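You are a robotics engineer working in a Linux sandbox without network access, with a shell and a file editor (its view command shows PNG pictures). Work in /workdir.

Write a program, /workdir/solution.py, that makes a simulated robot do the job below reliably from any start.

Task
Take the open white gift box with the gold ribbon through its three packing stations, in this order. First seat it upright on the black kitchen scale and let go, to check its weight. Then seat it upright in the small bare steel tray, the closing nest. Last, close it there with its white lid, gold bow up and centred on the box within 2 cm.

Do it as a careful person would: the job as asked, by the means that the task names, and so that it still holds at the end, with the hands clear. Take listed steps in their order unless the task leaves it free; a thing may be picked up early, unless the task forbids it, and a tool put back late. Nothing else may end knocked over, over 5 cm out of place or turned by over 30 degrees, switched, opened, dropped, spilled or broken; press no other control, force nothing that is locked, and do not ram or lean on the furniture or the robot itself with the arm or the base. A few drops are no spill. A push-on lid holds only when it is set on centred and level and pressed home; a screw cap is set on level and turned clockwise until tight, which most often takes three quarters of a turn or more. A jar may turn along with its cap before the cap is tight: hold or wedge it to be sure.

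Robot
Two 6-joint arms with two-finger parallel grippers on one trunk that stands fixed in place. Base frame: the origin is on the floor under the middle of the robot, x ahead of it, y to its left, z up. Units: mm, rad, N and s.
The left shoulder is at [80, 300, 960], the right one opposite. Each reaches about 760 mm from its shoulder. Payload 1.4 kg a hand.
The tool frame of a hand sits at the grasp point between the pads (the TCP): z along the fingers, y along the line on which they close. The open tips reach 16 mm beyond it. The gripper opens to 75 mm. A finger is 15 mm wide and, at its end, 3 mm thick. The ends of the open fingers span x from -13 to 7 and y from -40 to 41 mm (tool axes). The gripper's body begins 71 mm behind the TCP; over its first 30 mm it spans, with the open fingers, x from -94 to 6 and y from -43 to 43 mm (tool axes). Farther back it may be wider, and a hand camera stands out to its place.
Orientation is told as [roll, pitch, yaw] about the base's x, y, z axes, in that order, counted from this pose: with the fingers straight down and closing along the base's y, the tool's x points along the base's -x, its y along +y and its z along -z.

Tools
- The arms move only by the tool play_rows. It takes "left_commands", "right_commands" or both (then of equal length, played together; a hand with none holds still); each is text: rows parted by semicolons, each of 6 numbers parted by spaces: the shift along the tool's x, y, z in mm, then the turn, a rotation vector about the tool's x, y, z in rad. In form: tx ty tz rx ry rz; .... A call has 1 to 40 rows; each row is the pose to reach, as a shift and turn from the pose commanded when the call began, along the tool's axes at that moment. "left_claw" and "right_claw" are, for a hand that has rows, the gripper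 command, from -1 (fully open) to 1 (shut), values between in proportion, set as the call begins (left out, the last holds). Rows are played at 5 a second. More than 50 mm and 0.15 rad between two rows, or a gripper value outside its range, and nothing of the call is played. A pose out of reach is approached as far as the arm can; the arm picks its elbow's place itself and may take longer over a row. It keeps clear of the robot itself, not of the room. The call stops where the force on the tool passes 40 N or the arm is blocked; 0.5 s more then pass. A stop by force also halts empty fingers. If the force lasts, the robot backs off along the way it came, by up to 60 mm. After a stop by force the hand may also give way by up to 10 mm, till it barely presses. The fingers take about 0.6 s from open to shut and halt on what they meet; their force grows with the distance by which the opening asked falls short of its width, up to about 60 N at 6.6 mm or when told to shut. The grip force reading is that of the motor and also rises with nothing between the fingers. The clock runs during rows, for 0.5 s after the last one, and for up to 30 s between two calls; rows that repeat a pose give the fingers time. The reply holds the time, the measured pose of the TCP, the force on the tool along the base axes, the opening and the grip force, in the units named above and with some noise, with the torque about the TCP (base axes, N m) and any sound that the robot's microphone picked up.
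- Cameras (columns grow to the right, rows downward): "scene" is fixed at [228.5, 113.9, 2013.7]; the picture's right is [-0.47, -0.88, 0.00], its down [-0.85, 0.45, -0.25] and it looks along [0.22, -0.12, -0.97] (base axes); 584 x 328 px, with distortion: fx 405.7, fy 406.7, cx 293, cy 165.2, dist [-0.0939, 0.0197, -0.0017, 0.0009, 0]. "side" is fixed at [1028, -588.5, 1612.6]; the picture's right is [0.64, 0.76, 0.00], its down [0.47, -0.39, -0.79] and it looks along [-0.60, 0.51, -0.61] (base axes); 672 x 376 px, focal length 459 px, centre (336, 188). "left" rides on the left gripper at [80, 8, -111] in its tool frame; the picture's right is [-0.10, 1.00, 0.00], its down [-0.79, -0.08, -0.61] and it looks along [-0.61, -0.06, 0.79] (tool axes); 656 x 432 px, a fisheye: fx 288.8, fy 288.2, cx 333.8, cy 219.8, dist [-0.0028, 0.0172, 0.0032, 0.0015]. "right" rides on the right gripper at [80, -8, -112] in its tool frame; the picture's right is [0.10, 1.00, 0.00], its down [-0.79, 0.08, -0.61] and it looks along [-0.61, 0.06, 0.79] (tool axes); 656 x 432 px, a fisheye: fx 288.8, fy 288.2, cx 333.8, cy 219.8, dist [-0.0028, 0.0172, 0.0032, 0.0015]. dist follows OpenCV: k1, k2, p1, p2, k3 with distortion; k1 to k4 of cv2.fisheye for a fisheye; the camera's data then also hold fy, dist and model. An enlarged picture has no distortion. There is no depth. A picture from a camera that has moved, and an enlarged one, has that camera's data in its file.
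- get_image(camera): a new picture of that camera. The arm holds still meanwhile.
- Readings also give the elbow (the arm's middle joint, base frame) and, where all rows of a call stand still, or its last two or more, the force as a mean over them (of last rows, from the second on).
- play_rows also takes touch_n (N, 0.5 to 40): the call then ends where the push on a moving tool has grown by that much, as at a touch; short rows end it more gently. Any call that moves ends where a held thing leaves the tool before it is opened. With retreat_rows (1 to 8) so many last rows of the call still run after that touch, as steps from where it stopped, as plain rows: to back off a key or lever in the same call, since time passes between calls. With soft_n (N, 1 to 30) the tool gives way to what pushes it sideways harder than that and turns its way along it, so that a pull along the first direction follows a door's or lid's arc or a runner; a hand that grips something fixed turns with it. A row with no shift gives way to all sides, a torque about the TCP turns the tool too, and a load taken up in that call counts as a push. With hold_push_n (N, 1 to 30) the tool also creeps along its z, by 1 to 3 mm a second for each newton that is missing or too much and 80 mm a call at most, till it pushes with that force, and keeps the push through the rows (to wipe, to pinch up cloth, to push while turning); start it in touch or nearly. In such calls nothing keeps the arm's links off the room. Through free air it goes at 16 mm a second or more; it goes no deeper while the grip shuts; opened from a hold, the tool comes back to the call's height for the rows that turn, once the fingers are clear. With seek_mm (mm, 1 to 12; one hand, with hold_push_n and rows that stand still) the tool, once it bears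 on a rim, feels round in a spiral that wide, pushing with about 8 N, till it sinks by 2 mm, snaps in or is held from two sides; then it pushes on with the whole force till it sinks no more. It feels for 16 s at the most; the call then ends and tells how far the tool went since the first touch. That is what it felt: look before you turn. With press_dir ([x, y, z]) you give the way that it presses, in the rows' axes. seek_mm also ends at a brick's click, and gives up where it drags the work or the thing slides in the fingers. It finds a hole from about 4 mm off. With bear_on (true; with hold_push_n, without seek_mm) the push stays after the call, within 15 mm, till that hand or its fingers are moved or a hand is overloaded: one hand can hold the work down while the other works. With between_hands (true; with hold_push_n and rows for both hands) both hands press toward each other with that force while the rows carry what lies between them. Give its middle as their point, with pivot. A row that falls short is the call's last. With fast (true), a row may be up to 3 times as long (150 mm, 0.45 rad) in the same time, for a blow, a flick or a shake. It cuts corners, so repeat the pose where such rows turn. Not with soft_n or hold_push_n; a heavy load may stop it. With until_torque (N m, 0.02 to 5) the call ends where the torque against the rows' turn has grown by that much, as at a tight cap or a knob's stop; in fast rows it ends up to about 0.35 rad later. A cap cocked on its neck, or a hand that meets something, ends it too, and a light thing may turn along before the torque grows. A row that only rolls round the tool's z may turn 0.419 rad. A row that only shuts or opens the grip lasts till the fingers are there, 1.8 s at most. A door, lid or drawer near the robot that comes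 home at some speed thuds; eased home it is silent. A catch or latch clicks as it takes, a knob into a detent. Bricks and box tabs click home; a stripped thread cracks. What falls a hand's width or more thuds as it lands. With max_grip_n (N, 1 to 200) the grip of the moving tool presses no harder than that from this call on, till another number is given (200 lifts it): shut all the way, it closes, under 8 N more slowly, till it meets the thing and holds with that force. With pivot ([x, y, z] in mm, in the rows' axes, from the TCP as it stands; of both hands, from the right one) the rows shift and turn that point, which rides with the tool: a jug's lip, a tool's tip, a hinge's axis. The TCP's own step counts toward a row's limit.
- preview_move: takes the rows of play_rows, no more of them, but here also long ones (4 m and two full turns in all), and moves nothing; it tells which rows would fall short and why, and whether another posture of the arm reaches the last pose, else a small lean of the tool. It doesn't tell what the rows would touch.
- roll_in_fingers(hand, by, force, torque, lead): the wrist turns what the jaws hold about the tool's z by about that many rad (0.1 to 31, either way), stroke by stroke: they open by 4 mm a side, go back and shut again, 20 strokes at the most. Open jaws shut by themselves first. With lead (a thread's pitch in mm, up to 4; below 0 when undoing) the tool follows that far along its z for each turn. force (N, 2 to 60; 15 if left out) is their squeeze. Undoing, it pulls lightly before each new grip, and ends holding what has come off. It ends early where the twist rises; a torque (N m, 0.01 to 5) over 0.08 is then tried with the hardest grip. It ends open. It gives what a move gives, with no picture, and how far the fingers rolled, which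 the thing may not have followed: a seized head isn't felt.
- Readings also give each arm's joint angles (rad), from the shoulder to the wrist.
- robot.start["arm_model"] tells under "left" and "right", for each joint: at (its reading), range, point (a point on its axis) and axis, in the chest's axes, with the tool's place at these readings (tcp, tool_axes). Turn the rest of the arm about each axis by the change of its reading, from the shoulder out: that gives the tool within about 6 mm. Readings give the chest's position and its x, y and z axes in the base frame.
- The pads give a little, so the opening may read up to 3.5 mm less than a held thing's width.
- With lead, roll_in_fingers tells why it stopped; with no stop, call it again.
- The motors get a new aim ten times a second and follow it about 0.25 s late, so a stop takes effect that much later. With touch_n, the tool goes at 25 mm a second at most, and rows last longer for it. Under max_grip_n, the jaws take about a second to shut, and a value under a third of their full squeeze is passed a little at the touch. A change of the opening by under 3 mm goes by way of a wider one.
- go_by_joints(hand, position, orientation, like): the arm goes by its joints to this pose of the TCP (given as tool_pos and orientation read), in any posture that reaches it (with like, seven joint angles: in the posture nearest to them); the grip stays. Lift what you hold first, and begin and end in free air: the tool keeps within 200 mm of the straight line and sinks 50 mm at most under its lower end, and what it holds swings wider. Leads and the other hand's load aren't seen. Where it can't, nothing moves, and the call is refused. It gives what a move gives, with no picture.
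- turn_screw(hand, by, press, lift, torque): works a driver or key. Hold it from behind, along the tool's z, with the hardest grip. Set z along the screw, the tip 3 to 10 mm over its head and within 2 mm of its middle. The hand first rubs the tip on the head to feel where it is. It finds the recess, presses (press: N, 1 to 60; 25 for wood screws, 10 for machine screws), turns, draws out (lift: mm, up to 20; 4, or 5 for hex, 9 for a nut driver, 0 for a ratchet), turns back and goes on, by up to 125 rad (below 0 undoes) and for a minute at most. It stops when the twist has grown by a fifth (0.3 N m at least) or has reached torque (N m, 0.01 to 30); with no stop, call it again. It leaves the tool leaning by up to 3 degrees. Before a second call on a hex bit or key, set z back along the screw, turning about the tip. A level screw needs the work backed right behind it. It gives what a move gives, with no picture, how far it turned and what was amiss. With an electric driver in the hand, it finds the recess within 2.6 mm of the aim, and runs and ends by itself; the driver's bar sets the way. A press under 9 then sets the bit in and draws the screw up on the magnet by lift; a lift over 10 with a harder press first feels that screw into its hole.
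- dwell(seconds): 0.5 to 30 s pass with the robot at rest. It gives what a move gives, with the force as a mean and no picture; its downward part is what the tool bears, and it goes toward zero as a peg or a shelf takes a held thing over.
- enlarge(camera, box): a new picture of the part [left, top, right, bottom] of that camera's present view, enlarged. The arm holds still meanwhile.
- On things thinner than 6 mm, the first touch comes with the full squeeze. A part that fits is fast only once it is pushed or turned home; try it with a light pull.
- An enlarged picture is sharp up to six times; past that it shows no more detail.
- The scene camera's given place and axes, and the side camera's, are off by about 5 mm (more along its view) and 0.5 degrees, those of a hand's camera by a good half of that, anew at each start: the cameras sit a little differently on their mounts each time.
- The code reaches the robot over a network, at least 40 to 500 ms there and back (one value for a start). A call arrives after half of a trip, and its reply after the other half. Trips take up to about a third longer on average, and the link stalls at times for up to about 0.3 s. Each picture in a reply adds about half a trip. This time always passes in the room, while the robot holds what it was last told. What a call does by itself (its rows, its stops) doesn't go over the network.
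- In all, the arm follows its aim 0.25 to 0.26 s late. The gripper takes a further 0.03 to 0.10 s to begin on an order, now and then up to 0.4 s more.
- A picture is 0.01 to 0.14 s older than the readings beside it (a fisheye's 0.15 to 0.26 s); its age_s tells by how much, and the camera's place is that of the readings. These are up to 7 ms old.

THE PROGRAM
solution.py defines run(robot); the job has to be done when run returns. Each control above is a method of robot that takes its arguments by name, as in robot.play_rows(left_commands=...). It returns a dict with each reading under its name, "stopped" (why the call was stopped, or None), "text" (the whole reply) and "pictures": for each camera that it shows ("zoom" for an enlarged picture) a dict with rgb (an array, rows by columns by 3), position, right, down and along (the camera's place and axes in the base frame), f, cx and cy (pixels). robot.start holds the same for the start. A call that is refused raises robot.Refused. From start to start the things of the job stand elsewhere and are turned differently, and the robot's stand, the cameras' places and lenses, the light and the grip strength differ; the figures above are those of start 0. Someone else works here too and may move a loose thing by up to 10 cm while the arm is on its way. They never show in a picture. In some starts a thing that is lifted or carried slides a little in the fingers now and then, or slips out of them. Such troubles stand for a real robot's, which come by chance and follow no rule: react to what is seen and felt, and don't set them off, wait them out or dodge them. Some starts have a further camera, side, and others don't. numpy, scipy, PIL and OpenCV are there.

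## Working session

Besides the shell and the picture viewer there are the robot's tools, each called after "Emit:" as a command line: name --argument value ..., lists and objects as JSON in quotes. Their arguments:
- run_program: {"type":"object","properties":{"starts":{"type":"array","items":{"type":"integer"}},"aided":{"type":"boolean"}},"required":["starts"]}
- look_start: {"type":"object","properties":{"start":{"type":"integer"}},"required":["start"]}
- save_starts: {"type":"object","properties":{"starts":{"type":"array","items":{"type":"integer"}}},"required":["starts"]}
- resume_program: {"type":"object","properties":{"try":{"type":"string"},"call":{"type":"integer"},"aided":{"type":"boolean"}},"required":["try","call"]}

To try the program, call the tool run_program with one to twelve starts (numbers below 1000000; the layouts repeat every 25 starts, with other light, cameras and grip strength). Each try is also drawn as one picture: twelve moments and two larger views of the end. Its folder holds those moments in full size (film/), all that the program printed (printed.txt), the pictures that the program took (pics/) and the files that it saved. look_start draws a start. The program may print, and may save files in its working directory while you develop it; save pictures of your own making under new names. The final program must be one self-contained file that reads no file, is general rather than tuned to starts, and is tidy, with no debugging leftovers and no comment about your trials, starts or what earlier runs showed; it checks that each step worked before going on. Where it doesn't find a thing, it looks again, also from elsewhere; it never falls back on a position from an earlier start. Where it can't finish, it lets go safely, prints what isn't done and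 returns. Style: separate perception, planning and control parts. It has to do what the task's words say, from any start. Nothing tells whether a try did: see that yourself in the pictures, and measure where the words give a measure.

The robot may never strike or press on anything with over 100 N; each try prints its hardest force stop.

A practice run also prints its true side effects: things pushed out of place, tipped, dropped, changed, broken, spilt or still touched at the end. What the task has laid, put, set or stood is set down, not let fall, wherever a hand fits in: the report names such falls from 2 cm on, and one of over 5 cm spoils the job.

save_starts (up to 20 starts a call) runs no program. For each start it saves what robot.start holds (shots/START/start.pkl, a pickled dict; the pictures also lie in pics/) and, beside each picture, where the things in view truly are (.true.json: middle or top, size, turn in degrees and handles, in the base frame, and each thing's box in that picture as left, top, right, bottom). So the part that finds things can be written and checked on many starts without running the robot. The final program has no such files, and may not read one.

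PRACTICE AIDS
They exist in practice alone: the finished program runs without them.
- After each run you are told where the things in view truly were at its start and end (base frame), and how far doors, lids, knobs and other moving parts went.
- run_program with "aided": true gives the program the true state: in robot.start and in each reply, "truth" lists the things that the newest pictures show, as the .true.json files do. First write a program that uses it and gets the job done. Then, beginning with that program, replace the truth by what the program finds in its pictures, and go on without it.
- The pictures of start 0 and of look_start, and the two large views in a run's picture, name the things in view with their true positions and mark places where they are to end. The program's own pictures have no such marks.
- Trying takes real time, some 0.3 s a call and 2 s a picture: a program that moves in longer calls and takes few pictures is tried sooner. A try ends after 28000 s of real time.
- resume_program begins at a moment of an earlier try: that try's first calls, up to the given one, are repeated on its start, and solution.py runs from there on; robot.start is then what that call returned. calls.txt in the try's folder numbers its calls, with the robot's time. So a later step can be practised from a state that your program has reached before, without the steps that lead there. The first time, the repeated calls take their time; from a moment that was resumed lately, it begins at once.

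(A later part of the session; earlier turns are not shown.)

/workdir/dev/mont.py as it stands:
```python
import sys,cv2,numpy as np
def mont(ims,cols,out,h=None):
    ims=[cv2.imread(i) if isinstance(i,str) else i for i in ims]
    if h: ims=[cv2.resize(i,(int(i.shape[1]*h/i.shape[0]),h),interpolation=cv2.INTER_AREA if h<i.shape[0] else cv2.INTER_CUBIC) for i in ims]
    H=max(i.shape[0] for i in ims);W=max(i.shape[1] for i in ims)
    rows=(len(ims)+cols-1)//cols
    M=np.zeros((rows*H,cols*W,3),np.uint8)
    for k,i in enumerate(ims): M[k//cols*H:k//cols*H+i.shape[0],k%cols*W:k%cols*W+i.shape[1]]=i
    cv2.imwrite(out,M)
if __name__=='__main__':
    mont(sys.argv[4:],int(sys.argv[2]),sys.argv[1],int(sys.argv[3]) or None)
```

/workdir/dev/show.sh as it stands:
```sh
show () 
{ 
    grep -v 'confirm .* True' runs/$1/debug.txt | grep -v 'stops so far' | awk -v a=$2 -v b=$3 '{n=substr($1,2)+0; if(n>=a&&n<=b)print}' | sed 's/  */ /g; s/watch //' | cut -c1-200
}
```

```bash
cd /workdir; cat src/e_world.py
```

```text
# ================================================================ perception: the bench

class Trouble(Exception):
    """A step did not work out."""


# What each portable thing may stand on, and how far its foot then is above that one's foot.
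SUPPORTS = {
    'box': {'scale': SCALE_TOP, 'tray': TRAY_FLOOR},
    'lid': {'box': BOX_HEIGHT - LID_OVERLAP, 'scale': SCALE_TOP, 'tray': TRAY_FLOOR},
}
LEVEL = 1.8 * DEG
ARM_DOUBT = (15.0, 4 * DEG)


def flat(shift, turning):
    """The doubt of a thing that stands level."""
    return (shift, shift, 0), (0, 0, turning)


def leanings(name, frame):
    """Guesses for a thing that is not level: one side propped up, or all of it."""
    top = frame @ pose(position=UP * KINDS[name].height)
    yield shifted(frame, UP * {'box': TRAY_RIM - TRAY_FLOOR, 'lid': LID_OVERLAP}[name])
    for angle in (4 * DEG, 11 * DEG):
        for axis in SIDES:
            yield top @ pose(turn(axis * angle), UP * BOX_HALF * angle) \
                @ pose(position=-UP * KINDS[name].height)


class World:
    """Where the things are, in the frame that the scene camera gives to the bench."""

    def __init__(self, robot, arms):
        self.robot, self.arms = robot, arms
        self.scene = Body(camera_pose(robot.start['pictures']['scene']))
        self.things, self.close_ups, self.homes = {}, {}, {}
        self.calibrated = False

    def __getitem__(self, name):
        return self.things[name]

    def solids(self, but=()):
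        return [solid for name, thing in self.things.items() if name not in but
                for solid in thing_solids(name, thing.pose)]

    def hidden(self, view, thing, points):
        """Which of a thing's points lie behind another thing, the bow or an arm."""
        eye = view.camera.pose[:3, 3]
        own = [name for name, kind in KINDS.items() if kind.edges is thing.edges]
        things = self.solids(but=own + ['scale'])
        if own == ['lid']:
            things += thing_solids('lid', thing.pose)[1:]
        arms = [solid for arm in self.arms.values() for solid in arm.solids]
        return behind(things, eye, points, 1.5) | behind(arms, eye, points, 5)

    def fit(self, pairs, reach_mm):
        return fit(pairs, reach_mm, self.hidden)

    # ---- pictures

    def camera(self, name):
        """The named camera, where it is believed to be now."""
        if name in self.arms:
            return Body(self.arms[name].tool @ self.arms[name].mount)
        return self.scene if name == 'scene' else Body(camera_pose(self.robot.start['pictures'][name]))

    def picture(self, name):
        return View(self.robot.get_image(camera=name)['pictures'][name], self.camera(name))

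    def enlarged(self, name, solids, border):
        """A sharp picture of the place that the solids take up, or None if it is out of view."""
        lens = View(self.robot.start['pictures'][name], self.camera(name))
        corners = np.stack(np.meshgrid(*[(0, 1)] * 3), axis=-1).reshape(-1, 3)
        pixels = lens.project(np.vstack([
            carry_points(s.frame, s.low - border + corners * (s.high - s.low + 2 * border))
            for s in solids]))
        pixels = np.clip(pixels[pixels[:, 0] > -1e3], 0, lens.size)
        if len(pixels) == 0 or np.ptp(pixels, axis=0).min() < 15:
            return None
        box = [round(float(v), 1) for v in (*pixels.min(axis=0), *pixels.max(axis=0))]
        return View(self.robot.enlarge(camera=name, box=box)['pictures']['zoom'], lens.camera)

    # ---- things at rest

    def base_under(self, name, position):
        """What the thing would stand on there; None for the bench."""
        for base in SUPPORTS.get(name, {}):
            if base in self.things:
                local = carry_points(inverse(self[base].pose), position)
                if np.all(np.abs(local[:2]) < KINDS[base].half):
                    return base
        return None

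    def floor_under(self, name, position):
        base = self.base_under(name, position)
        return BENCH_Z if base is None else self[base].pose[2, 3] + SUPPORTS[name][base]

    def stood(self, name, frame):
        """The pose set level on what lies under it."""
        return upright(*frame[:2, 3], self.floor_under(name, frame[:3, 3]), yaw_of(frame))

    def place(self, view, name, guess, reach_mm, lean):
        """Fit a thing near guess, level or free to lean. Gives its share of outline and its pose."""
        height_doubt = 5 * lean if self.calibrated else 15
        thing = Body(guess, (reach_mm, reach_mm, height_doubt), np.array([8 * lean, 8 * lean, 5]) * DEG,
                     KINDS[name].edges)
        self.fit([(view, thing)], reach_mm)
        thing.expect(settle_symmetry(view, name, thing.pose), thing.doubt[:3], thing.doubt[3:])
        return self.fit([(view, thing)], 2)[0] * has_its_look(view, name, thing.pose), thing.pose

    def confirm(self, name, guess, reach_mm):
        """Look closely from above for a thing at rest near guess. Tells whether it is there."""
        level = self.stood(name, guess)
        view = self.enlarged('scene', thing_solids(name, level), max(reach_mm, 20))
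        if view is None:
            return False
        share, frame = self.place(view, name, level, reach_mm, lean=False)
        if share < 0.9:
            farther = self.place(view, name, level, 2.5 * reach_mm, lean=False)
            if farther[0] > share + 0.05:
                share, frame = farther
        if share < 0.85 and name in SUPPORTS and self.calibrated:
            leaning = max((self.place(view, name, option, 10, lean=True)
                           for option in leanings(name, frame if share > 0.4 else level)),
                          key=lambda outcome: outcome[0])
            if leaning[0] > max(share + 0.1, 0.7):
                share, frame = leaning
        if share < 0.6:
            return False
        self.things[name], self.close_ups[name] = Body(frame, edges=KINDS[name].edges), view
        if tilt_of(frame) < LEVEL and self.base_under(name, frame[:3, 3]) in (None, 'scale'):
            self.homes[name] = self.stood(name, frame)
        return True

    def search(self, name, view):
        """Search all the bench in the view for a thing. Tells whether it was found."""
        floors = [BENCH_Z] + [self[base].pose[2, 3] + rise for base, rise in
                              SUPPORTS.get(name, {}).items() if base in self.things and rise > 10]
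        options = [(score, guess) for floor in floors for score, guess in candidates(view, name, floor)
                   if score > 0.1 and abs(self.floor_under(name, guess[:3, 3]) - floor) < 20]
        options.sort(key=lambda option: -option[0])
        reach_mm = 12 if view.camera is self.scene else 28
        return any(self.confirm(name, guess, reach_mm) for _, guess in options[:4])

    def look_for(self, name):
        """Bring a thing's pose up to date from above. Tells whether it was seen."""
        if name in self.things and self.confirm(name, self[name].pose, 10):
            return True
        return self.search(name, self.picture('scene'))

    def has_moved(self, name):
        """Whether the view from above, as far as the arms leave it free, shows a thing to be gone."""
        view = self.enlarged('scene', thing_solids(name, self[name].pose), 20)
        matches = [] if view is None else match_thing(view, self[name], 2, self.hidden)
        hits = [hit for match in matches for hit in confirmed(match)]
        debug_moved(name, hits)
        return len(hits) > 25 and np.mean(hits) < 0.55

    def calibrate(self):
        """Work out from the things' known sizes how the scene camera stands to the bench."""
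        self.scene.expect(self.scene.pose, (3, 3, 12), 0.5 * DEG)
        for name, thing in self.things.items():
            thing.expect(self.stood(name, thing.pose), *flat(30, 3 * DEG))
        self.fit([(self.close_ups[name], thing) for name, thing in self.things.items()], 10)
        for body in (self.scene, *self.things.values()):
            body.fix()
        self.calibrated = True

    # ---- hand cameras

    def locate_camera(self, pairs, shift, turning, judge, looseness=0):
        """Fit the first pair's camera, and its thing if loose, trying several turns of the camera.

        Gives the best fit's shares of outline, as judge rates them, and its camera's and thing's poses."""
        view, thing = pairs[0]
        camera, camera_guess, thing_guess = view.camera, view.camera.pose, thing.pose
        best, best_merit = (0, camera_guess, thing_guess), 0
        for pitch, yaw in [(0, 0)] + [(a, b) for a in (-1, 0, 1) for b in (-1, 0, 1) if a or b]:
            camera.expect(camera_guess, shift, turning)
            camera.pose = camera_guess @ pose(turn(np.array([pitch, yaw, 0]) * 1.25 * turning))
            thing.expect(thing_guess, looseness, looseness * DEG)
            shares = self.fit(pairs, min(2.5 * shift, 25))
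            likely = np.all(np.abs(difference(camera.pose, camera_guess)) < 2.6 * camera.doubt)
            if likely and judge(shares) + sum(shares) > best_merit:
                best, best_merit = (judge(shares), camera.pose, thing.pose), judge(shares) + sum(shares)
                debug_shares(shares, looseness)
            if best[0] > 0.78:
                break
        camera.expect(camera_guess)
        thing.expect(thing_guess)
        return best

    def orient(self, arm):
        """Learn the arm's true pose from its view of all the things. Tells whether it could."""
        view = self.picture(arm.side)
        share, camera, _ = self.locate_camera([(view, thing) for thing in self.things.values()],
                                              *ARM_DOUBT, lambda shares: np.mean(sorted(shares)[-2:]))
        if share > 0.55:
            arm.learn(camera @ inverse(arm.mount))
        return share > 0.55

    def sight(self, arm, name, doubt=None):
        """Learn the arm's true pose from its view of a thing at rest. Tells whether that was in place.

        With no doubt given, the other things serve as landmarks, and the thing may turn out to lean."""
        view, thing = self.picture(arm.side), self[name]
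        pairs = [(view, thing)] + [(view, t) for t in self.things.values() if not doubt and t is not thing]
        share, camera, _ = self.locate_camera(pairs, *(doubt or ARM_DOUBT), lambda shares: shares[0])
        leans = tilt_of(thing.pose) > LEVEL
        if not doubt and (leans or share < 0.72):
            loose_share, loose_camera, frame = self.locate_camera(
                pairs + [(self.close_ups[name], thing)], *ARM_DOUBT,
                lambda shares: shares[0] * (shares[-1] > 0.6), looseness=8)
            if loose_share > max(share + 0.12 * (not leans), 0.6):
                share, camera = loose_share, loose_camera
                thing.expect(frame)
        if share > 0.6:
            arm.learn(camera @ inverse(arm.mount))
        return share > 0.6

    def track(self, name, guess, base, watcher, reach_mm):
        """Fit a thing, free in all axes, and the base it is meant for, from above and from the side.

        Tells for each of the two whether it was seen."""
        thing, under = self[name], self[base]
        solids = thing_solids(name, guess) + thing_solids(base, under.pose)
        views = [self.enlarged(camera, solids, reach_mm / 2) for camera in ('scene', watcher.side)]
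        if None in views:
            return False, False
        camera = views[1].camera
        camera_guess, under_guess = camera.pose, under.pose
        outcomes = []
        for sunk, reach, slid in ((0, reach_mm, 0.7), (12, 14, 0.7), (0, 30, 0.7), (0, 25, 10)):
            camera.expect(camera_guess, 0.5, 0.1 * DEG)
            thing.expect(shifted(guess, -UP * sunk), reach, min(reach, 14) * 0.6 * DEG)
            under.expect(under_guess, *flat(slid, slid * 0.5 * DEG))
            shares = self.fit([(view, body) for body in (thing, under) for view in views], reach)
            outcomes.append((sum(shares) - 0.05 * len(outcomes), shares, thing.pose, under.pose, camera.pose))
            if min(shares[:2]) > 0.65 and max(shares[2:]) > 0.7:
                break
        _, shares, thing_pose, under_pose, camera_found = max(outcomes, key=lambda outcome: outcome[0])
        debug_shares(shares, len(outcomes))
        seen = shares[0] > 0.3 and shares[1] > 0.5, max(shares[2:]) > 0.58
        thing.expect(thing_pose if seen[0] else guess)
        under.expect(under_pose if seen[1] else under_guess)
        if all(seen):
            watcher.learn(camera_found @ inverse(watcher.mount))
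        return seen
```

```bash
cd /workdir; . dev/show.sh; ls runs/015_start19 | head -20; wc -l runs/015_start19/debug.txt; cat runs/015_start19/printed.txt | head -30; show 015_start19 0 500 | tail -90
```

```text
calls.txt
debug.txt
film
film.png
fit_006.jpg
fit_008.jpg
fit_010.jpg
fit_012.jpg
fit_013.jpg
fit_014.jpg
fit_015.jpg
fit_016.jpg
fit_019.jpg
fit_021.jpg
fit_023.jpg
fit_026.jpg
fit_033.jpg
fit_034.jpg
fit_037.jpg
fit_038.jpg
260 runs/015_start19/debug.txt
Trouble: the box is not where it was.
Trouble: the box is not where it was.
Trouble: the box is not where it was.
Trouble: the box is no longer seated in the tray.
Trouble: the box is not where it was.
Trouble: the box is not where it was.
Trouble: the box is not where it was.
Trouble: the box is not where it was.
Trouble: the box is not where it was.
Trouble: the box is not where it was.
Trouble: the box is not where it was.
Trouble: the box is not where it was.
Not done: close the box with its lid.
[184] lid [463.5 -55.6 996.1] y-171.1 l[ 3.4 -0.9] off [1.6 4.6] h 11.1 [0.91 0.9 0. 0.72]x1 | T ([460.0, -60.0, 1020.0], 9.0, 3, 989.0) | lag [-1.3 -1.6 0.8] w 16.4 g [ 6. 3. 41.] 50.1
[200] TROUBLE the box is not where it was [0.96 0.91 0. 0.52]x4
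[202] confirm lid False [0.5, 0.4, 0.67, 0.51, 0.49, 0.67, 0.72, 0.72, 0.72, 0.72, 0.72] [465.9 -56.4 985.6] y-170.7 l[ 0.8 -0.2]
[210] orient left True tries 1 [0.97 0.76 0.91 0.8 ]x0 shift [ 8.8 -6.7 -3.5] twist [0.8 1.1 4.1]
[212] sight right lid True tries 9 [0.77 0. 0.45 0.98]x0 shift [0.9 3.9 1.3] twist [0.3 0.3 2.7]
[214] sight right lid True tries 1 [0.93]x0 shift [1.4 1.6 1.5] twist [-0.2 0.4 2.8]
[215] moved? lid 107 0.88
[217] sight right lid True tries 1 [0.86]x0 shift [1.1 0.1 0.3] twist [-0.2 0.2 2.7]
[218] moved? lid 81 0.84
[221] at grasp lid [ 472.8 -320.5 910. ] y128.2 l[-0. -0.] off [121.1 345.8] h -75.0 | T ([471.0, -319.0, 936.0], -51.0, 0, 910.0) | lag [ 0. -1.3 0.6] w 74.9 g [ 5. 1. 45.] 50.0
[222] gripped lid [ 472.8 -320.5 910. ] y128.2 l[-0. -0.] off [121.1 345.8] h -75.0 | T ([471.0, -319.0, 936.0], -51.0, 0, 910.0) | lag [ 0. -1.3 0.5] w 16.4 g [ 5. 1. 44.] 50.0
[225] lid [ 468.7 -320.5 1060.4] y129.3 l[-0.5 2.4] off [101.6 320.6] h 75.4 [0.78 0.76 0.97 0.99]x1 | T ([468.0, -319.0, 1087.0], -50.0, 2, 1058.0) | lag [-0.3 -0.2 0.6] w 16.4 g [ 5. -1. 44.] 50.8
[229] lid [ 449.7 -83.4 1057.7] y-171.2 l[ 3.1 -4. ] off [6.1 3.2] h 72.7 [0.96 0.78 0.89 0.97]x1 | T ([445.0, -84.0, 1082.0], 9.0, 6, 1047.0) | lag [-1.4 -2.8 1.6] w 16.4 g [ 4. -0. 41.] 50.3
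[232] lid [ 456.7 -70.5 1029.1] y-171.0 l[ 5. -2.9] off [1. 0.7] h 44.1 [0.96 0.78 0.86 0.96]x1 | T ([452.0, -71.0, 1054.0], 10.0, 6, 1017.0) | lag [-1.1 -2.2 2.7] w 16.4 g [ 5. -1. 41.] 50.3
[235] lid [464.2 -59.3 995.7] y-171.2 l[ 2.7 -1.6] off [0.9 1.4] h 10.7 [0.89 0.95 0. 0.78]x1 | T ([460.0, -60.0, 1019.0], 9.0, 4, 987.0) | lag [-0.1 -2. -0.2] w 16.4 g [ 5. 1. 41.] 50.5
[238] lid [464.2 -56.3 986.7] y-171.2 l[1. 0.5] off [0.6 4. ] h 1.7 [0.94 0.92 0. 0.6 ]x4 | T ([461.0, -60.0, 1011.0], 9.0, 1, 984.0) | lag [ 0.1 -0.8 7. ] w 16.4 g [ 5. 4. 41.] 50.7
[244] TROUBLE the box is not where it was [0.94 0.91 0. 0.55]x4
[247] confirm tray False [0.91, 0.91] [464. -61.7 910. ] y8.8 l[-0. -0.]
[249] confirm tray False [0.91, 0.91] [462. -65. 910.] y8.0 l[-0. 0.]
[250] confirm tray False [0.03, 0.18] [558. -50. 910.] y24.0 l[-0. 0.]
[251] confirm tray False [0.0, 0.29] [564. -8. 910.] y4.0 l[-0. 0.]
[255] orient left True tries 1 [0.97 0.99 0.52 0.69]x0 shift [ 7.5 -7.4 -3.7] twist [0.6 1.1 4.2]
[261] orient left True tries 1 [0.96 1. 0.39 0.8 ]x0 shift [ 9.7 -6.3 -1.6] twist [1.1 0.8 3.8]
[263] sight right lid True tries 18 [0.66 0.9 0. 0.71 0.97]x8 shift [-5. 6.9 -4.1] twist [ 0.9 -1.6 2.8]
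[265] sight right lid True tries 1 [0.93]x0 shift [-5.7 3.4 -4.8] twist [-0.1 -2.7 5.5]
[266] moved? lid 69 0.94
[268] sight right lid True tries 1 [0.92]x0 shift [-4.8 4.2 -2.6] twist [-0.4 -2.8 5.8]
[269] moved? lid 62 0.94
[274] at grasp lid [464.3 -57.1 976.8] y-171.3 l[5.2 1.1] off [0.3 4.2] h -8.2 | T ([466.0, -62.0, 1011.0], 9.0, 0, 985.0) | lag [13.8 6.8 21.9] w 74.9 g [ 5. 1. 46.] 45.0
[275] gripped lid [464.3 -57.1 976.8] y-171.3 l[5.2 1.1] off [0.3 4.2] h -8.2 | T ([465.0, -63.0, 1010.0], 10.0, 0, 984.0) | lag [12. 6.5 20.7] w 17.1 g [ 2. -0. 49.] 46.0
[279] lid [ 448.8 -73.6 1079. ] y-171.0 l[-2.7 5.1] off [31.9 30.4] h 94.0 [0.92 0.63 0.97 0.97]x4 | T ([448.0, -72.0, 1103.0], 10.0, 5, 1070.0) | lag [-2.4 -0.8 0.9] w 17.1 g [ 5. -3. 39.] 46.7
[290] TROUBLE the box is no longer seated in the tray 
[292] confirm lid False [0.75, 0.38, 0.82, 0.62, 0.3, 0.72, 0.84, 0.33, 0.58, 0.6, 0.59] [ 448.8 -73.6 1079. ] y-171.0 l[-2.7 5.1]
[300] orient left True tries 1 [0.95 0.72 0.92 0.5 ]x0 shift [ 8.5 -6.5 -3.8] twist [0.7 1.2 4.2]
[302] sight right lid True tries 1 [0.9 0. 0.27 0.74]x0 shift [-3.3 -4. -0.5] twist [0.4 0.4 2.3]
[304] sight right lid True tries 1 [0.9]x0 shift [-3.3 -3.4 0.2] twist [0.9 0.6 2. ]
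[305] moved? lid 168 0.93
[307] sight right lid True tries 9 [0.74]x0 shift [-0.9 -4.6 -0.4] twist [0.9 0.1 2.1]
[308] moved? lid 114 0.93
[313] at grasp lid [ 476.9 -331.9 910. ] y38.1 l[-0. -0.] off [ 55.9 300.6] h -75.0 | T ([476.0, -330.0, 936.0], 39.0, 0, 910.0) | lag [ 0.4 0.7 -3.1] w 74.9 g [-5. -1. 44.] 55.0
[314] gripped lid [ 476.9 -331.9 910. ] y38.1 l[-0. -0.] off [ 55.9 300.6] h -75.0 | T ([474.0, -329.0, 936.0], 39.0, 0, 910.0) | lag [-0.3 0.1 -2.6] w 16.4 g [-6. 1. 43.] 54.8
[317] lid [ 472.5 -329.5 1063.8] y38.4 l[-0.8 0.4] off [ 41.8 273.1] h 78.8 [0.93 0.86 0.97 0.97]x1 | T ([471.0, -328.0, 1090.0], 39.0, 0, 1063.0) | lag [-2.1 0.5 0.1] w 16.4 g [-6. -3. 43.] 55.3
[321] lid [ 438.2 -89.4 1056.8] y10.7 l[ 3.8 -4.5] off [9.4 5.7] h 71.8 [0.96 0.75 0.88 0.97]x1 | T ([433.0, -90.0, 1081.0], 11.0, 6, 1045.0) | lag [-1.9 -1.9 1.8] w 16.4 g [-9. -4. 41.] 54.1
[324] lid [ 439.8 -83. 1035.3] y9.4 l[ 4.6 -2.8] off [0.3 0.5] h 50.3 [0.96 0.82 0.89 0.95]x1 | T ([435.0, -84.0, 1060.0], 10.0, 6, 1024.0) | lag [-1.9 -2.8 2.8] w 16.4 g [-9. -4. 42.] 54.3
[327] lid [ 453.8 -61.6 1001.8] y9.7 l[ 4.7 -3.3] off [2.5 2.9] h 16.8 [0.72 0.9 0. 0.7 ]x4 | T ([449.0, -68.0, 1027.0], 10.0, 5, 991.0) | lag [ 1.2 -1.5 6. ] w 16.4 g [-10. -9. 42.] 53.5
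[343] TROUBLE the box is not where it was [0.86 0.95 0. 0.48]x4
[345] confirm lid False [0.54, 0.54, 0.71, 0.53, 0.63, 0.57, 0.72, 0.51, 0.8, 0.72, 0.72] [454.6 -63.4 984.8] y9.0 l[0.4 0.1]
[353] orient left True tries 1 [0.96 0.84 0.9 0.4 ]x0 shift [ 8.6 -6.7 -4.1] twist [0.7 1.1 4.2]
[355] sight right lid True tries 1 [0.89 0. 0.57 0.61]x0 shift [-4. -4.3 -0.8] twist [0.6 0.1 2.5]
[357] sight right lid True tries 1 [0.92]x0 shift [-3.4 -3.8 0.5] twist [1. 0.6 2.1]
[358] moved? lid 166 0.93
[360] sight right lid True tries 9 [0.74]x0 shift [-0.8 -4.9 -0.4] twist [0.8 0. 2.1]
[361] moved? lid 115 0.94
[364] at grasp lid [ 479.7 -338.7 910. ] y37.7 l[-0. -0.] off [ 53.7 307.8] h -75.0 | T ([478.0, -337.0, 936.0], 38.0, 0, 910.0) | lag [-1.1 2.3 2.3] w 74.5 g [-5. -1. 44.] 55.0
[365] gripped lid [ 479.7 -338.7 910. ] y37.7 l[-0. -0.] off [ 53.7 307.8] h -75.0 | T ([477.0, -335.0, 936.0], 39.0, 0, 910.0) | lag [-1.3 1.3 2. ] w 16.4 g [-5. 0. 44.] 54.9
[368] lid [ 476.4 -337.5 1058.2] y38.8 l[-0. -0.2] off [ 43.1 285.9] h 73.2 [0.93 0.73 0.98 0.97]x1 | T ([475.0, -336.0, 1085.0], 40.0, 0, 1059.0) | lag [-2.1 0.9 0. ] w 16.4 g [-5. -3. 44.] 54.5
[372] lid [ 439. -90. 1058.4] y10.3 l[ 2.4 -3.5] off [9.5 5.5] h 73.4 [0.96 0.8 0.87 0.96]x1 | T ([434.0, -90.0, 1083.0], 11.0, 5, 1049.0) | lag [-1.4 -2.1 2.7] w 16.4 g [-7. -4. 41.] 54.6
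[375] lid [ 439.6 -81.6 1034.3] y9.4 l[ 4.8 -3.5] off [1.8 0.4] h 49.3 [0.96 0.8 0.87 0.94]x1 | T ([435.0, -83.0, 1059.0], 10.0, 6, 1022.0) | lag [-3.6 -1.9 2.6] w 16.4 g [-8. -4. 41.] 54.4
[378] lid [ 445.1 -79.1 1027.8] y9.2 l[ 4.5 -2.8] off [1.1 1.4] h 42.8 [0.95 0.83 0.86 0.93]x1 | T ([440.0, -80.0, 1053.0], 10.0, 6, 1017.0) | lag [-0.1 -2.7 1.6] w 16.4 g [-7. -4. 41.] 54.5
[381] lid [449.3 -63.2 996.1] y9.3 l[ 3.8 -1.5] off [1.1 4.7] h 11.1 [0.86 0.9 0. 0.68]x4 | T ([446.0, -68.0, 1020.0], 10.0, 4, 988.0) | lag [-1.2 -1.9 -0.9] w 16.4 g [-8. -8. 41.] 54.6
[396] TROUBLE the box is not where it was [0.95 0.91 0. 0.48]x4
[398] confirm lid False [0.38, 0.38, 0.72, 0.75, 0.54, 0.76, 0.62, 0.72, 0.81, 0.79, 0.74] [451.2 -64. 985.3] y9.6 l[0.8 0.5]
[406] orient left True tries 1 [0.95 0.79 0.92 0.45]x0 shift [ 8.4 -6.6 -4. ] twist [0.8 1.1 4.3]
[408] sight right lid True tries 1 [0.89 0. 0.56 0.5 ]x0 shift [-3.6 -3.3 -0.5] twist [0.5 0.2 2.4]
[410] sight right lid True tries 1 [0.92]x0 shift [-3.5 -3.9 0.3] twist [0.9 0.6 2.1]
[411] moved? lid 167 0.93
[413] sight right lid True tries 9 [0.74]x0 shift [-0.8 -4.7 -0.6] twist [ 0.8 -0.1 2.1]
[414] moved? lid 119 0.94
[419] at grasp lid [ 481.4 -345.4 910. ] y36.7 l[-0. -0.] off [ 52.3 312.6] h -75.0 | T ([480.0, -343.0, 936.0], 37.0, 0, 910.0) | lag [-2.3 -0.1 -3.5] w 74.5 g [-5. -1. 44.] 55.0
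[420] gripped lid [ 481.4 -345.4 910. ] y36.7 l[-0. -0.] off [ 52.3 312.6] h -75.0 | T ([480.0, -343.0, 936.0], 38.0, 0, 910.0) | lag [-1. -0.7 -2.7] w 16.4 g [-6. 0. 43.] 54.5
[423] lid [ 474.9 -346.2 1064.1] y37.0 l[-4.7 4.3] off [ 39.5 287.8] h 79.1 [0.94 0.89 0.97 0.98]x1 | T ([476.0, -343.0, 1090.0], 38.0, 6, 1056.0) | lag [-3. -0.2 1.6] w 16.4 g [-6. -3. 44.] 61.2
[427] lid [ 440.6 -92.2 1056.7] y10.4 l[ 3. -5.2] off [9.9 2.5] h 71.7 [0.95 0.79 0.88 0.95]x1 | T ([435.0, -92.0, 1081.0], 11.0, 6, 1045.0) | lag [-1. -3.8 1.7] w 16.4 g [-8. -4. 42.] 59.3
[430] lid [ 440.8 -80.5 1033.9] y9.8 l[ 4.8 -3.3] off [0.8 1.7] h 48.9 [0.95 0.83 0.88 0.95]x1 | T ([436.0, -81.0, 1059.0], 10.0, 6, 1022.0) | lag [-1.8 -2.5 1.1] w 16.4 g [-8. -4. 43.] 59.4
[433] lid [450.3 -66.6 996.4] y9.3 l[ 3. -1.] off [1. 2.] h 11.4 [0.87 0.96 0. 0.65]x4 | T ([447.0, -68.0, 1021.0], 10.0, 3, 989.0) | lag [-1.5 -1.7 -1. ] w 16.4 g [-9. -6. 42.] 59.5
[449] TROUBLE the box is not where it was [0.92 0.96 0. 0.48]x4
[451] confirm lid False [0.15, 0.38, 0.67, 0.55, 0.72, 0.59, 0.65, 0.53, 0.64, 0.65, 0.81] [452.9 -68.4 986.8] y9.3 l[ 0.3 -0.6]
[459] orient left True tries 1 [0.97 0.84 0.91 0.45]x0 shift [ 8.6 -6.6 -3.9] twist [0.8 1. 4.3]
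[461] sight right lid True tries 1 [0.9 0. 0.23 0.73]x0 shift [-3.1 -4.9 -0.6] twist [0.2 0.2 2.3]
[463] sight right lid True tries 1 [0.92]x0 shift [-3.1 -3.7 0.6] twist [1. 0.6 2. ]
[464] moved? lid 166 0.93
[466] sight right lid True tries 9 [0.74]x0 shift [-0.9 -4.7 -0.5] twist [ 0.7 -0.1 2.1]
[467] moved? lid 114 0.94
[468] at grasp lid [ 482. -349.3 910. ] y36.2 l[-0. -0.] off [ 52.5 315.9] h -75.0 | T ([481.0, -347.0, 936.0], 37.0, 0, 910.0) | lag [ 1.2 -1.5 4.7] w 74.5 g [-5. -1. 44.] 55.0
[469] gripped lid [ 482. -349.3 910. ] y36.2 l[-0. -0.] off [ 52.5 315.9] h -75.0 | T ([481.0, -347.0, 936.0], 37.0, 0, 910.0) | lag [ 1.2 -1.6 4.2] w 16.4 g [-5. -1. 43.] 55.1
[472] lid [ 477.8 -347.8 1055.2] y37.1 l[-0.4 -0.3] off [ 37.5 294.5] h 70.2 [0.93 0.75 0.98 0.97]x1 | T ([477.0, -346.0, 1082.0], 38.0, 1, 1055.0) | lag [-1.9 0.3 -0.7] w 16.4 g [-4. -2. 43.] 54.9
[476] lid [ 440.2 -89.4 1058.5] y10.4 l[ 3.4 -3.2] off [9.9 6.1] h 73.5 [0.96 0.73 0.89 0.97]x1 | T ([435.0, -90.0, 1083.0], 11.0, 5, 1048.0) | lag [-1.9 -2.9 2.2] w 16.4 g [-7. -4. 40.] 54.9
[479] lid [ 443.7 -80.8 1034.8] y9.4 l[ 5. -3.5] off [2.2 1.1] h 49.8 [0.95 0.82 0.69 0.96]x1 | T ([439.0, -82.0, 1059.0], 10.0, 7, 1022.0) | lag [-1. -1.8 2.7] w 16.4 g [-8. -4. 40.] 55.0
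[482] lid [ 443.8 -79. 1026.3] y9.6 l[ 4.6 -3.2] off [1.8 1.7] h 41.3 [0.96 0.8 0.89 0.96]x1 | T ([439.0, -80.0, 1051.0], 10.0, 6, 1015.0) | lag [-1.8 -2.7 0.5] w 16.4 g [-8. -4. 41.] 54.9
[485] lid [451.5 -66.1 998.8] y9.2 l[ 2.9 -1.2] off [1.6 1.7] h 13.8 [0.91 0.96 0. 0.65]x4 | T ([448.0, -68.0, 1023.0], 10.0, 3, 991.0) | lag [-1.3 -1.9 0.3] w 16.4 g [-9. -6. 40.] 55.1
[500] TROUBLE the box is not where it was [0.94 0.9 0. 0.4 ]x4
```

```bash
cd /workdir; cat dev/z_debug.py
```

```text
# ---------------------------------------------------------------- development wrapper
import os as _os, pickle as _pickle, time as _time, traceback as _tb
np.set_printoptions(precision=2, suppress=True, linewidth=200)
_LOG = open('debug.txt', 'w'); _STATE = {'n': 0, 'last': {}, 'truth': {}, 'fits': [], 'plays': []}
_TN = {'box': 'gift box', 'lid': 'box lid', 'tray': 'drip tray', 'scale': 'kitchen scale'}
def _say(*a):
    print(f"[{_STATE['n']}]", *a, file=_LOG); _LOG.flush()
def _desc(T): return f"{T[:3,3].round(1)} y{yaw_of(T)/DEG:.1f} l{(np.array([-T[1,2],T[0,2]])/DEG).round(1)}"
def debug(tag, tr):
    arm, name = tr.holder, tr.name
    L = _STATE['last']; t = _STATE['truth'].get(_TN[name]); d = difference(arm.reading, arm.command)
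    _say(tag, name, _desc(tr.world[name].pose), 'off', tr.deviation()[0].round(1), 'h', round(tr.height(), 1), _STATE.pop('shares', ''),
         '| T', (t['centre'], t['yaw'], t['tilt'], t['foot_top_z'][0]) if t else None,
         '| lag', d[:3].round(1), 'w', arm.opening, 'g', tr.grasp[:3, 3].round(0), round(np.arccos(-tr.grasp[2, 2]) / DEG, 1))
def debug_shares(shares, n): _STATE['shares'] = f'{np.round(shares, 2)}x{n}'
def debug_moved(name, hits): _say('moved?', name, len(hits), round(float(np.mean(hits)), 2) if hits else None)
def debug_say(t): _say('TROUBLE', t, _STATE.pop('shares', ''))
def debug_play(arm): _STATE['plays'].append((_STATE['n'], arm.side, arm.command.copy(), arm.reading.copy(), arm.angles.copy(), _STATE['last'].get(arm.side + '_contact_force')))
class _Proxy:
    def __init__(s, r): s._r = r; s.start = r.start; s.Refused = r.Refused
    def __getattr__(s, n):
        f = getattr(s._r, n)
        def g(**k):
            _STATE['n'] += 1
            r = f(**k)
            if 'time' in r: _STATE['last'] = r
            for t in r.get('truth') or []:
                if 'centre' in t: _STATE['truth'][t['name']] = t
            if r.get('stopped'): _say('STOPPED', r['stopped'])
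            extra = [l for l in r['text'].split('\n') if n == 'play_rows' and not l.startswith(('left_', 'right_', 'time', 'chest', 'left joints', 'right joints'))]
            if extra and not r.get('stopped'): _say('TEXT', extra)
            return r
        return g
_fit0 = World.fit
def _draw(view, things, hidden):
    im = np.ascontiguousarray(view.rgb[..., ::-1]).astype(np.uint8)
    for t in things:
        for m in match_thing(view, t, 2, hidden):
            e, s, P = misfit(m)
            for a, w, ee, ss in zip(view.project(P), m.weights, e, s):
                c = (0, 0, 255) if w == 0 else ((0, 200, 0) if abs(ee) < max(1, 1.2 * np.linalg.norm(ss)) else (255, 0, 255))
                cv2.circle(im, tuple(np.rint(a * 16).astype(int).tolist()), 16, c, -1, cv2.LINE_AA, 4)
    return im
_view0 = View.__init__
def _view1(s, picture, camera):
    _view0(s, picture, camera); s.n = _STATE['n']
View.__init__ = _view1
def _fit1(s, pairs, reach, *a, **k):
    bodies = {id(b): b for v, t in pairs for b in (v.camera, t)}
    before = {i: (b.pose.copy(), b.guess.copy(), b.doubt.copy()) for i, b in bodies.items()}
    known = {n: t.pose.copy() for n, t in s.things.items()}
    r = _fit0(s, pairs, reach, *a, **k)
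    _STATE['fits'].append(dict(pairs=[(v.n, id(v.camera), id(t), t.edges.__name__) for v, t in pairs], before=before,
        after={i: (b.pose.copy(), b.spread.copy()) for i, b in bodies.items()}, reach=reach, known=known, result=r,
        arms=[tuple(x) for a_ in s.arms.values() for x in a_.solids]))
    for v in {id(v): v for v, t in pairs}.values():
        cv2.imwrite(f'fit_{v.n:03d}.jpg', _draw(v, [t for w, t in pairs if w is v], s.hidden), [1, 88])
    return r
World.fit = _fit1
_sight0 = World.sight
def _sight1(s, arm, name, *a, **k):
    n0 = len(_STATE['fits']); r = _sight0(s, arm, name, *a, **k)
    _say('sight', arm.side, name, r, 'tries', len(_STATE['fits']) - n0, _STATE.pop('shares', [np.round(f['result'][0], 2) for f in _STATE['fits'][n0:]]), 'shift', arm.shift.round(1), 'twist', (turn_vector(arm.twist) / DEG).round(1))
    return r
World.sight = _sight1
_orient0 = World.orient
def _orient1(s, arm):
    n0 = len(_STATE['fits']); r = _orient0(s, arm)
    _say('orient', arm.side, r, 'tries', len(_STATE['fits']) - n0, _STATE.pop('shares', ''), 'shift', arm.shift.round(1), 'twist', (turn_vector(arm.twist) / DEG).round(1))
    return r
World.orient = _orient1
_confirm0 = World.confirm
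def _confirm1(s, name, guess, *a, **k):
    n0 = len(_STATE['fits']); r = _confirm0(s, name, guess, *a, **k)
    _say('confirm', name, r, [round(float(f['result'][0]), 2) for f in _STATE['fits'][n0:]][1::2], _desc(s[name].pose if r else guess))
    return r
World.confirm = _confirm1
_run0 = run
def run(robot):
    t0 = _time.time()
    try: _run0(_Proxy(robot))
    except Exception:
        _say(_tb.format_exc()); print(_tb.format_exc()[-600:])
    _say('real time', round(_time.time() - t0))
    _pickle.dump(_STATE['fits'], open('fits.pkl', 'wb')); _pickle.dump(_STATE['plays'], open('plays.pkl', 'wb'))
```

```bash
cd /workdir; ls runs/015_start19 | grep fit_ | awk -F'[_.]' '$2>=180 && $2<=260' | tr '\n' ' '; cd runs/015_start19; python3 ../../dev/mont.py ../../v/m.png 3 420 fit_183.jpg fit_184.jpg fit_186.jpg fit_187.jpg fit_234.jpg fit_235.jpg 2>&1 | tail -3
```

```text
fit_180.jpg fit_181.jpg fit_183.jpg fit_184.jpg fit_186.jpg fit_187.jpg fit_202.jpg fit_204.jpg fit_205.jpg fit_206.jpg fit_207.jpg fit_210.jpg fit_212.jpg fit_214.jpg fit_217.jpg fit_224.jpg fit_225.jpg fit_228.jpg fit_229.jpg fit_231.jpg fit_232.jpg fit_234.jpg fit_235.jpg fit_237.jpg fit_238.jpg fit_243.jpg fit_244.jpg fit_246.jpg fit_247.jpg fit_249.jpg fit_250.jpg fit_251.jpg fit_252.jpg fit_255.jpg fit_256.jpg fit_257.jpg 
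```

```bash
cd /workdir; cat src/a_head.py src/b_percept.py
```

```text
"""Pack a gift box: weigh it on the scale, seat it in the steel tray, close it with its lid.

Parts: geometry, perception (models of the things fitted to picture edges), planning (grasps
and look-outs that the arms reach), control (closed-loop arm moves) and the job itself.
Units are mm, rad and N; a pose is a 4 x 4 matrix in the base frame.
"""
from collections import namedtuple
from contextlib import suppress
from itertools import product

import cv2
import numpy as np
from scipy.spatial.transform import Rotation

DEG = np.pi / 180
UP = np.array([0.0, 0.0, 1.0])

# The bench and the things on it. A thing's origin is the middle of its foot.
BENCH_Z = 910.0
BENCH_AREA = ((330.0, 800.0), (-680.0, 680.0))
BOX_HALF, BOX_FOOT_HALF, BOX_HEIGHT, BOX_WALL = 65.2, 64.5, 97.0, 2.6
LID_HALF, LID_SKIRT, LID_CORNER, RIBBON_HALF = 69.5, 27.4, 6.0, 9.0
BOW_TURN, BOW_TOP = 7 * DEG, 52.0
LID_OVERLAP = 26.0
TRAY_HALF, TRAY_RIM, TRAY_FLOOR = (99.7, 69.8), 10.5, 4.0
SCALE_HALF, SCALE_TOP, SCALE_ROUNDING, PAN_AHEAD = (109.8, 84.8), 18.0, 3.0, 18.0


# ================================================================ geometry

def pose(rotation=np.eye(3), position=(0, 0, 0)):
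    result = np.eye(4)
    result[:3, :3], result[:3, 3] = rotation, position
    return result


def turn(vector):
    return Rotation.from_rotvec(vector).as_matrix()


def turn_vector(rotation):
    return Rotation.from_matrix(rotation).as_rotvec()


def inverse(frame):
    return pose(frame[:3, :3].T, -frame[:3, :3].T @ frame[:3, 3])


def carry_points(frame, points):
    return np.asarray(points, float) @ frame[:3, :3].T + frame[:3, 3]


def upright(x, y, z, yaw):
    return pose(turn(UP * yaw), (x, y, z))


def shifted(frame, shift):
    return pose(frame[:3, :3], frame[:3, 3] + shift)


def nudged(frame, step):
    """The frame shifted by step[:3] and turned about its own origin by step[3:] (base axes)."""
    return pose(turn(step[3:]) @ frame[:3, :3], frame[:3, 3] + step[:3])


def difference(goal, frame):
    """The step that nudges frame to goal."""
    return np.r_[goal[:3, 3] - frame[:3, 3], turn_vector(goal[:3, :3] @ frame[:3, :3].T)]


def yaw_of(frame):
    return np.arctan2(frame[1, 0], frame[0, 0])


def tilt_of(frame):
    return np.arccos(np.clip(frame[2, 2], -1, 1))


def wrap(angle, period=2 * np.pi):
    return (angle + period / 2) % period - period / 2


def unit(vectors):
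    return vectors / np.maximum(np.linalg.norm(vectors, axis=-1, keepdims=True), 1e-9)


# ================================================================ perception: pictures

def camera_pose(picture):
    axes = np.column_stack([picture['right'], picture['down'], picture['along']])
    return pose(Rotation.from_matrix(axes).as_matrix(), picture['position'])


class Body:
    """A camera or a thing whose pose is estimated; doubt is the spread of the guess per axis."""

    def __init__(self, guess, shift=0.0, turning=0.0, edges=None):
        self.edges = edges
        self.expect(guess, shift, turning)

    def expect(self, guess, shift=0.0, turning=0.0):
        self.pose, self.guess = guess.copy(), guess.copy()
        self.doubt = np.r_[np.broadcast_to(shift, 3), np.broadcast_to(turning, 3)].astype(float)
        self.spread = self.doubt.copy()

    def fix(self):
        self.expect(self.pose)


class View:
    """A picture with its lens; camera is the Body that says where it was taken from."""

    def __init__(self, picture, camera):
        self.camera = camera
        self.rgb = cv2.GaussianBlur(np.asarray(picture['rgb'], np.float32), (0, 0), 0.7)
        self.size = np.array(self.rgb.shape[1::-1])
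        self.focal = np.array([picture['f'], picture.get('fy', picture['f'])])
        self.centre = np.array([picture['cx'], picture['cy']]) - 0.5
        self.model, self.dist = picture.get('model'), picture.get('dist')

    def project(self, points):
        """Pixels of base-frame points; far outside the picture for points it cannot see."""
        local = carry_points(inverse(self.camera.pose), points)
        aside = np.maximum(np.hypot(local[..., 0], local[..., 1]), 1e-9)
        angle = np.arctan2(aside, local[..., 2])
        if self.model == 'fisheye':
            radius = angle * (1 + sum(k * angle ** (2 * i + 2) for i, k in enumerate(self.dist)))
            flat = local[..., :2] * (radius / aside)[..., None]
            seen = angle < 64 * DEG
        else:
            flat = local[..., :2] / np.maximum(local[..., 2:], 1e-3)
            seen = angle < (58 if self.model == 'radial' else 80) * DEG
            if self.model == 'radial':
                k1, k2, p1, p2, k3 = self.dist
                x, y = flat[..., 0], flat[..., 1]
                r2 = x * x + y * y
                gain = 1 + r2 * (k1 + r2 * (k2 + r2 * k3))
                flat = np.stack([x * gain + 2 * p1 * x * y + p2 * (r2 + 2 * x * x),
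                                 y * gain + p1 * (r2 + 2 * y * y) + 2 * p2 * x * y], axis=-1)
        return np.where(seen[..., None], flat * self.focal + self.centre, -1e4)

    def shows(self, pixels, margin=2):
        return np.all((pixels >= margin) & (pixels <= self.size - 1 - margin), axis=-1)

    def sample(self, pixels):
        """Colours at a two-dimensional array of pixels."""
        return cv2.remap(self.rgb, pixels.astype(np.float32), None, cv2.INTER_LINEAR,
                         borderMode=cv2.BORDER_REPLICATE)


def ramp(value, zero, one):
    return np.clip((value - zero) / (one - zero), 0, 1)


def warmth(rgb):
    """About 0 for white, grey and black, 0.9 for the wood and more for gold."""
    return np.log((rgb[..., 0] + 12) / (rgb[..., 2] + 12))


def goldness(rgb):
    red, green, blue = np.moveaxis(rgb + 12, -1, 0)
    return ramp(np.log(green / blue) - 1.3 * np.log(red / green), 0.2, 0.45)


# ================================================================ perception: shapes

# A straight edge in its thing's frame; inside is a point on the side that has the named look.
Edge = namedtuple('Edge', 'start end inside look')
SIDES = [np.array(d, float) for d in ((1, 0, 0), (0, 1, 0), (-1, 0, 0), (0, -1, 0))]


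def side_edge(out, distance, half_length, height, inside, look):
    middle, along = out * distance + UP * height, np.cross(UP, out) * half_length
    return Edge(middle - along, middle + along, np.asarray(inside, float), look)


def box_edges(eye):
    """The box's outline and the inner edge of its near rim, as seen from eye."""
    middle = UP * BOX_HEIGHT / 2
    facing = [eye @ out > BOX_HALF for out in SIDES]
    edges = []
    for k, out in enumerate(SIDES):
        reach = BOX_HALF - 4
        if facing[k]:
            edges.append(side_edge(out, BOX_FOOT_HALF, reach, 0, middle, 'white'))
        if eye[2] < BOX_HEIGHT:
            if facing[k]:
                edges.append(side_edge(out, BOX_HALF, reach, BOX_HEIGHT, middle, 'white'))
        elif facing[k]:
            edges.append(side_edge(out, BOX_HALF - BOX_WALL, reach, BOX_HEIGHT,
                                   out * 2 * BOX_HALF + UP * BOX_HEIGHT, 'rim'))
        else:
            edges.append(side_edge(out, BOX_HALF, reach, BOX_HEIGHT, middle, 'white'))
        if facing[k] != facing[(k + 1) % 4]:
            corner = out + SIDES[(k + 1) % 4]
            edges.append(Edge(corner * BOX_FOOT_HALF + UP * 4,
                              corner * BOX_HALF + UP * (BOX_HEIGHT - 4), middle, 'white'))
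    return edges


def lid_edges(eye):
    """The lid's outline and the borders of the flat ribbon, which runs along its y."""
    middle = UP * LID_SKIRT / 2
    facing = [eye @ out > LID_HALF for out in SIDES]
    edges = []
    for k, out in enumerate(SIDES):
        reach = LID_HALF - LID_CORNER - 1
        if facing[k]:
            edges.append(side_edge(out, LID_HALF, reach, 0, middle, 'white'))
        if facing[k] == (eye[2] < LID_SKIRT):
            edges.append(side_edge(out, LID_HALF - 0.3, reach, LID_SKIRT - 0.3, middle, 'white'))
        if facing[k] != facing[(k + 1) % 4]:
            hub = (out + SIDES[(k + 1) % 4]) * (LID_HALF - LID_CORNER)
            across = unit(np.cross(UP, eye - hub))
            foot = hub + across * LID_CORNER * np.sign(across @ hub)
            edges.append(Edge(foot + UP * 2, foot + UP * (LID_SKIRT - 3), middle, 'white'))
    for y in (-1, 1):
        for x in (-RIBBON_HALF, RIBBON_HALF):
            top = LID_SKIRT + 0.5
            if eye[2] > top + 10:
                edges.append(Edge(np.array([x, y * 28, top]), np.array([x, y * 66, top]),
                                  np.array([0, y * 47, top]), 'gold'))
            if eye[1] * y > LID_HALF + 20:
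                face = y * (LID_HALF + 0.5)
                edges.append(Edge(np.array([x, face, 2]), np.array([x, face, LID_SKIRT - 3]),
                                  np.array([0, face, LID_SKIRT / 2]), 'gold'))
    return edges


def tray_edges(eye):
    return [side_edge(out, TRAY_HALF[k % 2], TRAY_HALF[1 - k % 2] - 12, TRAY_RIM, UP * TRAY_RIM, 'steel')
            for k, out in enumerate(SIDES)]


def scale_edges(eye):
    """The outline of the scale's rounded rim, but not where the dark underside shows below it."""
    edges = []
    for k, out in enumerate(SIDES):
        hub, hub_z = SCALE_HALF[k % 2] - SCALE_ROUNDING, SCALE_TOP - SCALE_ROUNDING
        slant = np.arctan2(eye @ out - hub, eye[2] - hub_z)
        if slant < 42 * DEG:
            edges.append(side_edge(out, hub + SCALE_ROUNDING * np.cos(slant), SCALE_HALF[1 - k % 2] - 18,
                                   hub_z - SCALE_ROUNDING * np.sin(slant), UP * hub_z, 'dark'))
    return edges


# ================================================================ perception: fitting edges

# Points of an edge, the pixels where it was found (weight 0: not found), and which of the
# points lie white on white, where an edge may well not show.
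Match = namedtuple('Match', 'view thing points pixels normals weights blank')


def paleness(rgb):
    return ramp(warmth(rgb), 0.55, 0.35) * ramp(rgb[..., 1], 50, 80)


def edge_strength(profiles, look):
    """How much each place on colour profiles (inside first) looks like an edge of that kind."""
    def at(step):
        return profiles[:, 3 + step:profiles.shape[1] - 3 + step]

    def fall(measure):
        return measure(at(-1)) - measure(at(1))

    inner, outer = at(-3), at(3)
    blue_fall = fall(lambda rgb: rgb[..., 2])
    if look == 'white':
        return np.maximum(blue_fall, -0.5 * blue_fall * ramp(warmth(outer), 0.45, 0.3)) * paleness(inner)
    if look == 'rim':
        return np.maximum(blue_fall, 0) * paleness(inner)
    if look == 'gold':
        return np.maximum(-blue_fall, 0) * goldness(inner) * ramp(warmth(outer), 0.55, 0.35)
    if look == 'dark':
        return np.maximum(-fall(lambda rgb: rgb[..., 0]), 0) * ramp(warmth(inner), 0.6, 0.4)
    return np.maximum(-fall(lambda rgb: rgb[..., 0] - rgb[..., 2]), 0) \
        * ramp(warmth(outer) - warmth(inner), 0.05, 0.25)


def best_line(strength, reach):
    """Offsets along the straight line that gathers most edge strength, sample by sample."""
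    count, width = strength.shape
    share = np.linspace(-0.5, 0.5, count)
    slants = np.arange(-reach, reach + 1)[:, None] * min(1.0, count / 12)
    lines = np.arange(width)[None, :, None] + (slants * share)[:, None, :]
    padded = np.pad(np.sqrt(strength), ((0, 0), (reach, reach)))
    score = padded[np.arange(count), np.rint(lines).astype(int) + reach].sum(axis=2)
    score *= 1 - 0.3 * ((np.arange(width) - reach) / reach) ** 2
    score *= 1 - 0.2 * (slants / reach) ** 2
    return lines[np.unravel_index(score.argmax(), score.shape)]


def match_edge(view, thing, edge, reach_mm, hidden):
    """Where the picture shows the edge, within reach_mm of where it is expected."""
    count = int(np.clip(np.linalg.norm(edge.end - edge.start) / 4, 6, 32))
    points = edge.start + np.linspace(0, 1, count)[:, None] * (edge.end - edge.start)
    placed = carry_points(thing.pose, points)
    pixels = view.project(placed)
    tangents = unit(view.project(placed + unit(placed[-1] - placed[0])) - pixels)
    normals = tangents[:, ::-1] * (1, -1)
    inward = unit(carry_points(thing.pose, edge.inside) - placed)
    normals *= -np.sign(np.sum((view.project(placed + inward) - pixels) * normals))
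    usable = view.shows(pixels, 4)
    if hidden is not None:
        usable &= ~hidden(view, thing, placed)
    if usable.sum() < 4 or np.ptp(pixels[usable], axis=0).max() < 6:
        return None
    scale = view.focal[0] / np.linalg.norm(placed - view.camera.pose[:3, 3], axis=1).mean()
    reach = int(np.clip(np.ceil(reach_mm * scale), 3, 70))
    lanes = pixels[:, None] + np.arange(-reach - 3, reach + 4)[:, None] * normals[:, None]
    profiles = np.mean([view.sample(lanes + k * tangents[:, None]) for k in (-2, -1, 0, 1, 2)], 0)
    strength = edge_strength(profiles, edge.look) * view.shows(lanes[:, 3:-3]) * usable[:, None]
    line = best_line(strength, reach)
    rows = np.arange(count)
    peak = np.argmax(strength * (np.abs(np.arange(2 * reach + 1) - line[:, None]) < 1.8), axis=1)
    peak = np.clip(peak, 1, 2 * reach - 1)
    before, top, after = (strength[rows, peak + k] for k in (-1, 0, 1))
    found = (top > 7) & (top >= before) & (top >= after) & (np.abs(peak - line) < 1.8)
    offset = peak - reach + 0.5 * (after - before) / np.maximum(2 * top - before - after, 1e-3)
    noise = np.hypot(0.5, 0.25 * scale)
    weights = found * ramp(top, 0, 25) * (found.sum() >= 4) / (noise ** 2 * 4)
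    seen = pixels + (offset * found)[:, None] * normals
    blank = paleness(profiles[:, [reach, reach + 6]]).min(axis=1) > 0.5
    return Match(view, thing, *(column[usable] for column in (points, seen, normals, weights, blank)))


def match_thing(view, thing, reach_mm, hidden=None):
    eye = carry_points(inverse(thing.pose), view.camera.pose[:3, 3])
    matches = (match_edge(view, thing, edge, reach_mm, hidden) for edge in thing.edges(eye))
    return [match for match in matches if match is not None]


def misfit(match):
    """Pixel errors of a match, their change per mm that a point moves, and the points."""
    placed = carry_points(match.thing.pose, match.points)
    pixels = match.view.project(placed + np.vstack([np.zeros(3), 0.1 * np.eye(3)])[:, None])
    across = np.sum((pixels - match.pixels) * match.normals, axis=2)
    return across[0], (across[1:] - across[0]).T / 0.1, placed


def adjust(matches, tolerance_mm):
    """One robust least-squares step on all the doubtful cameras and things of the matches."""
    bodies = list({id(b): b for m in matches for b in (m.view.camera, m.thing)
                   if b.doubt.any()}.values())
    if not bodies:
        return
    doubt = np.maximum(np.concatenate([b.doubt for b in bodies]), 1e-7)
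    normal = np.diag(doubt ** -2.0)
    pull = np.concatenate([difference(b.guess, b.pose) for b in bodies]) / doubt ** 2
    for match in matches:
        error, slope, placed = misfit(match)
        limit = np.maximum(tolerance_mm * np.linalg.norm(slope, axis=1), 0.7)
        weights = match.weights / (1 + (error / limit) ** 2) ** 2
        jacobian = np.zeros((len(error), len(doubt)))
        for k, body in enumerate(bodies):
            sign = (body is match.thing) - (body is match.view.camera)
            jacobian[:, 6 * k:6 * k + 6] = sign * np.c_[
                slope, np.cross(placed - body.pose[:3, 3], slope)]
        normal += jacobian.T @ (jacobian * weights[:, None])
        pull -= jacobian.T @ (weights * error)
    covariance = np.linalg.inv(normal * np.outer(doubt, doubt)) * np.outer(doubt, doubt)
    steps, spreads = (covariance @ pull).reshape(-1, 6), np.sqrt(np.diag(covariance)).reshape(-1, 6)
    for body, step, spread in zip(bodies, steps, spreads):
        body.pose, body.spread = nudged(body.pose, step), spread


def fit(pairs, reach_mm, hidden=None):
    """Fit (view, thing) pairs, coarse to fine. Gives each pair's share of confirmed outline."""
    reaches = [reach_mm]
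    while reaches[-1] > 2:
        reaches.append(max(reaches[-1] * 0.55, 2))
    for reach in reaches + [2]:
        groups = [match_thing(view, thing, reach, hidden) for view, thing in pairs]
        for tolerance in (1.0, 0.6, 0.35):
            adjust([match for group in groups for match in group], tolerance * reach)
    return [support(group) for group in groups]


def confirmed(match):
    """Which of a match's points the picture shows where they should be."""
    error, slope, _ = misfit(match)
    return (np.abs(error) < np.maximum(1.2 * np.linalg.norm(slope, axis=1), 1.0)) & (match.weights > 0)


def support(matches):
    hits = total = 0
    for match in matches:
        near = confirmed(match)
        hits += near.sum()
        total += len(near) - 0.5 * np.sum(match.blank & ~near)
    return hits / max(total, 40)
```

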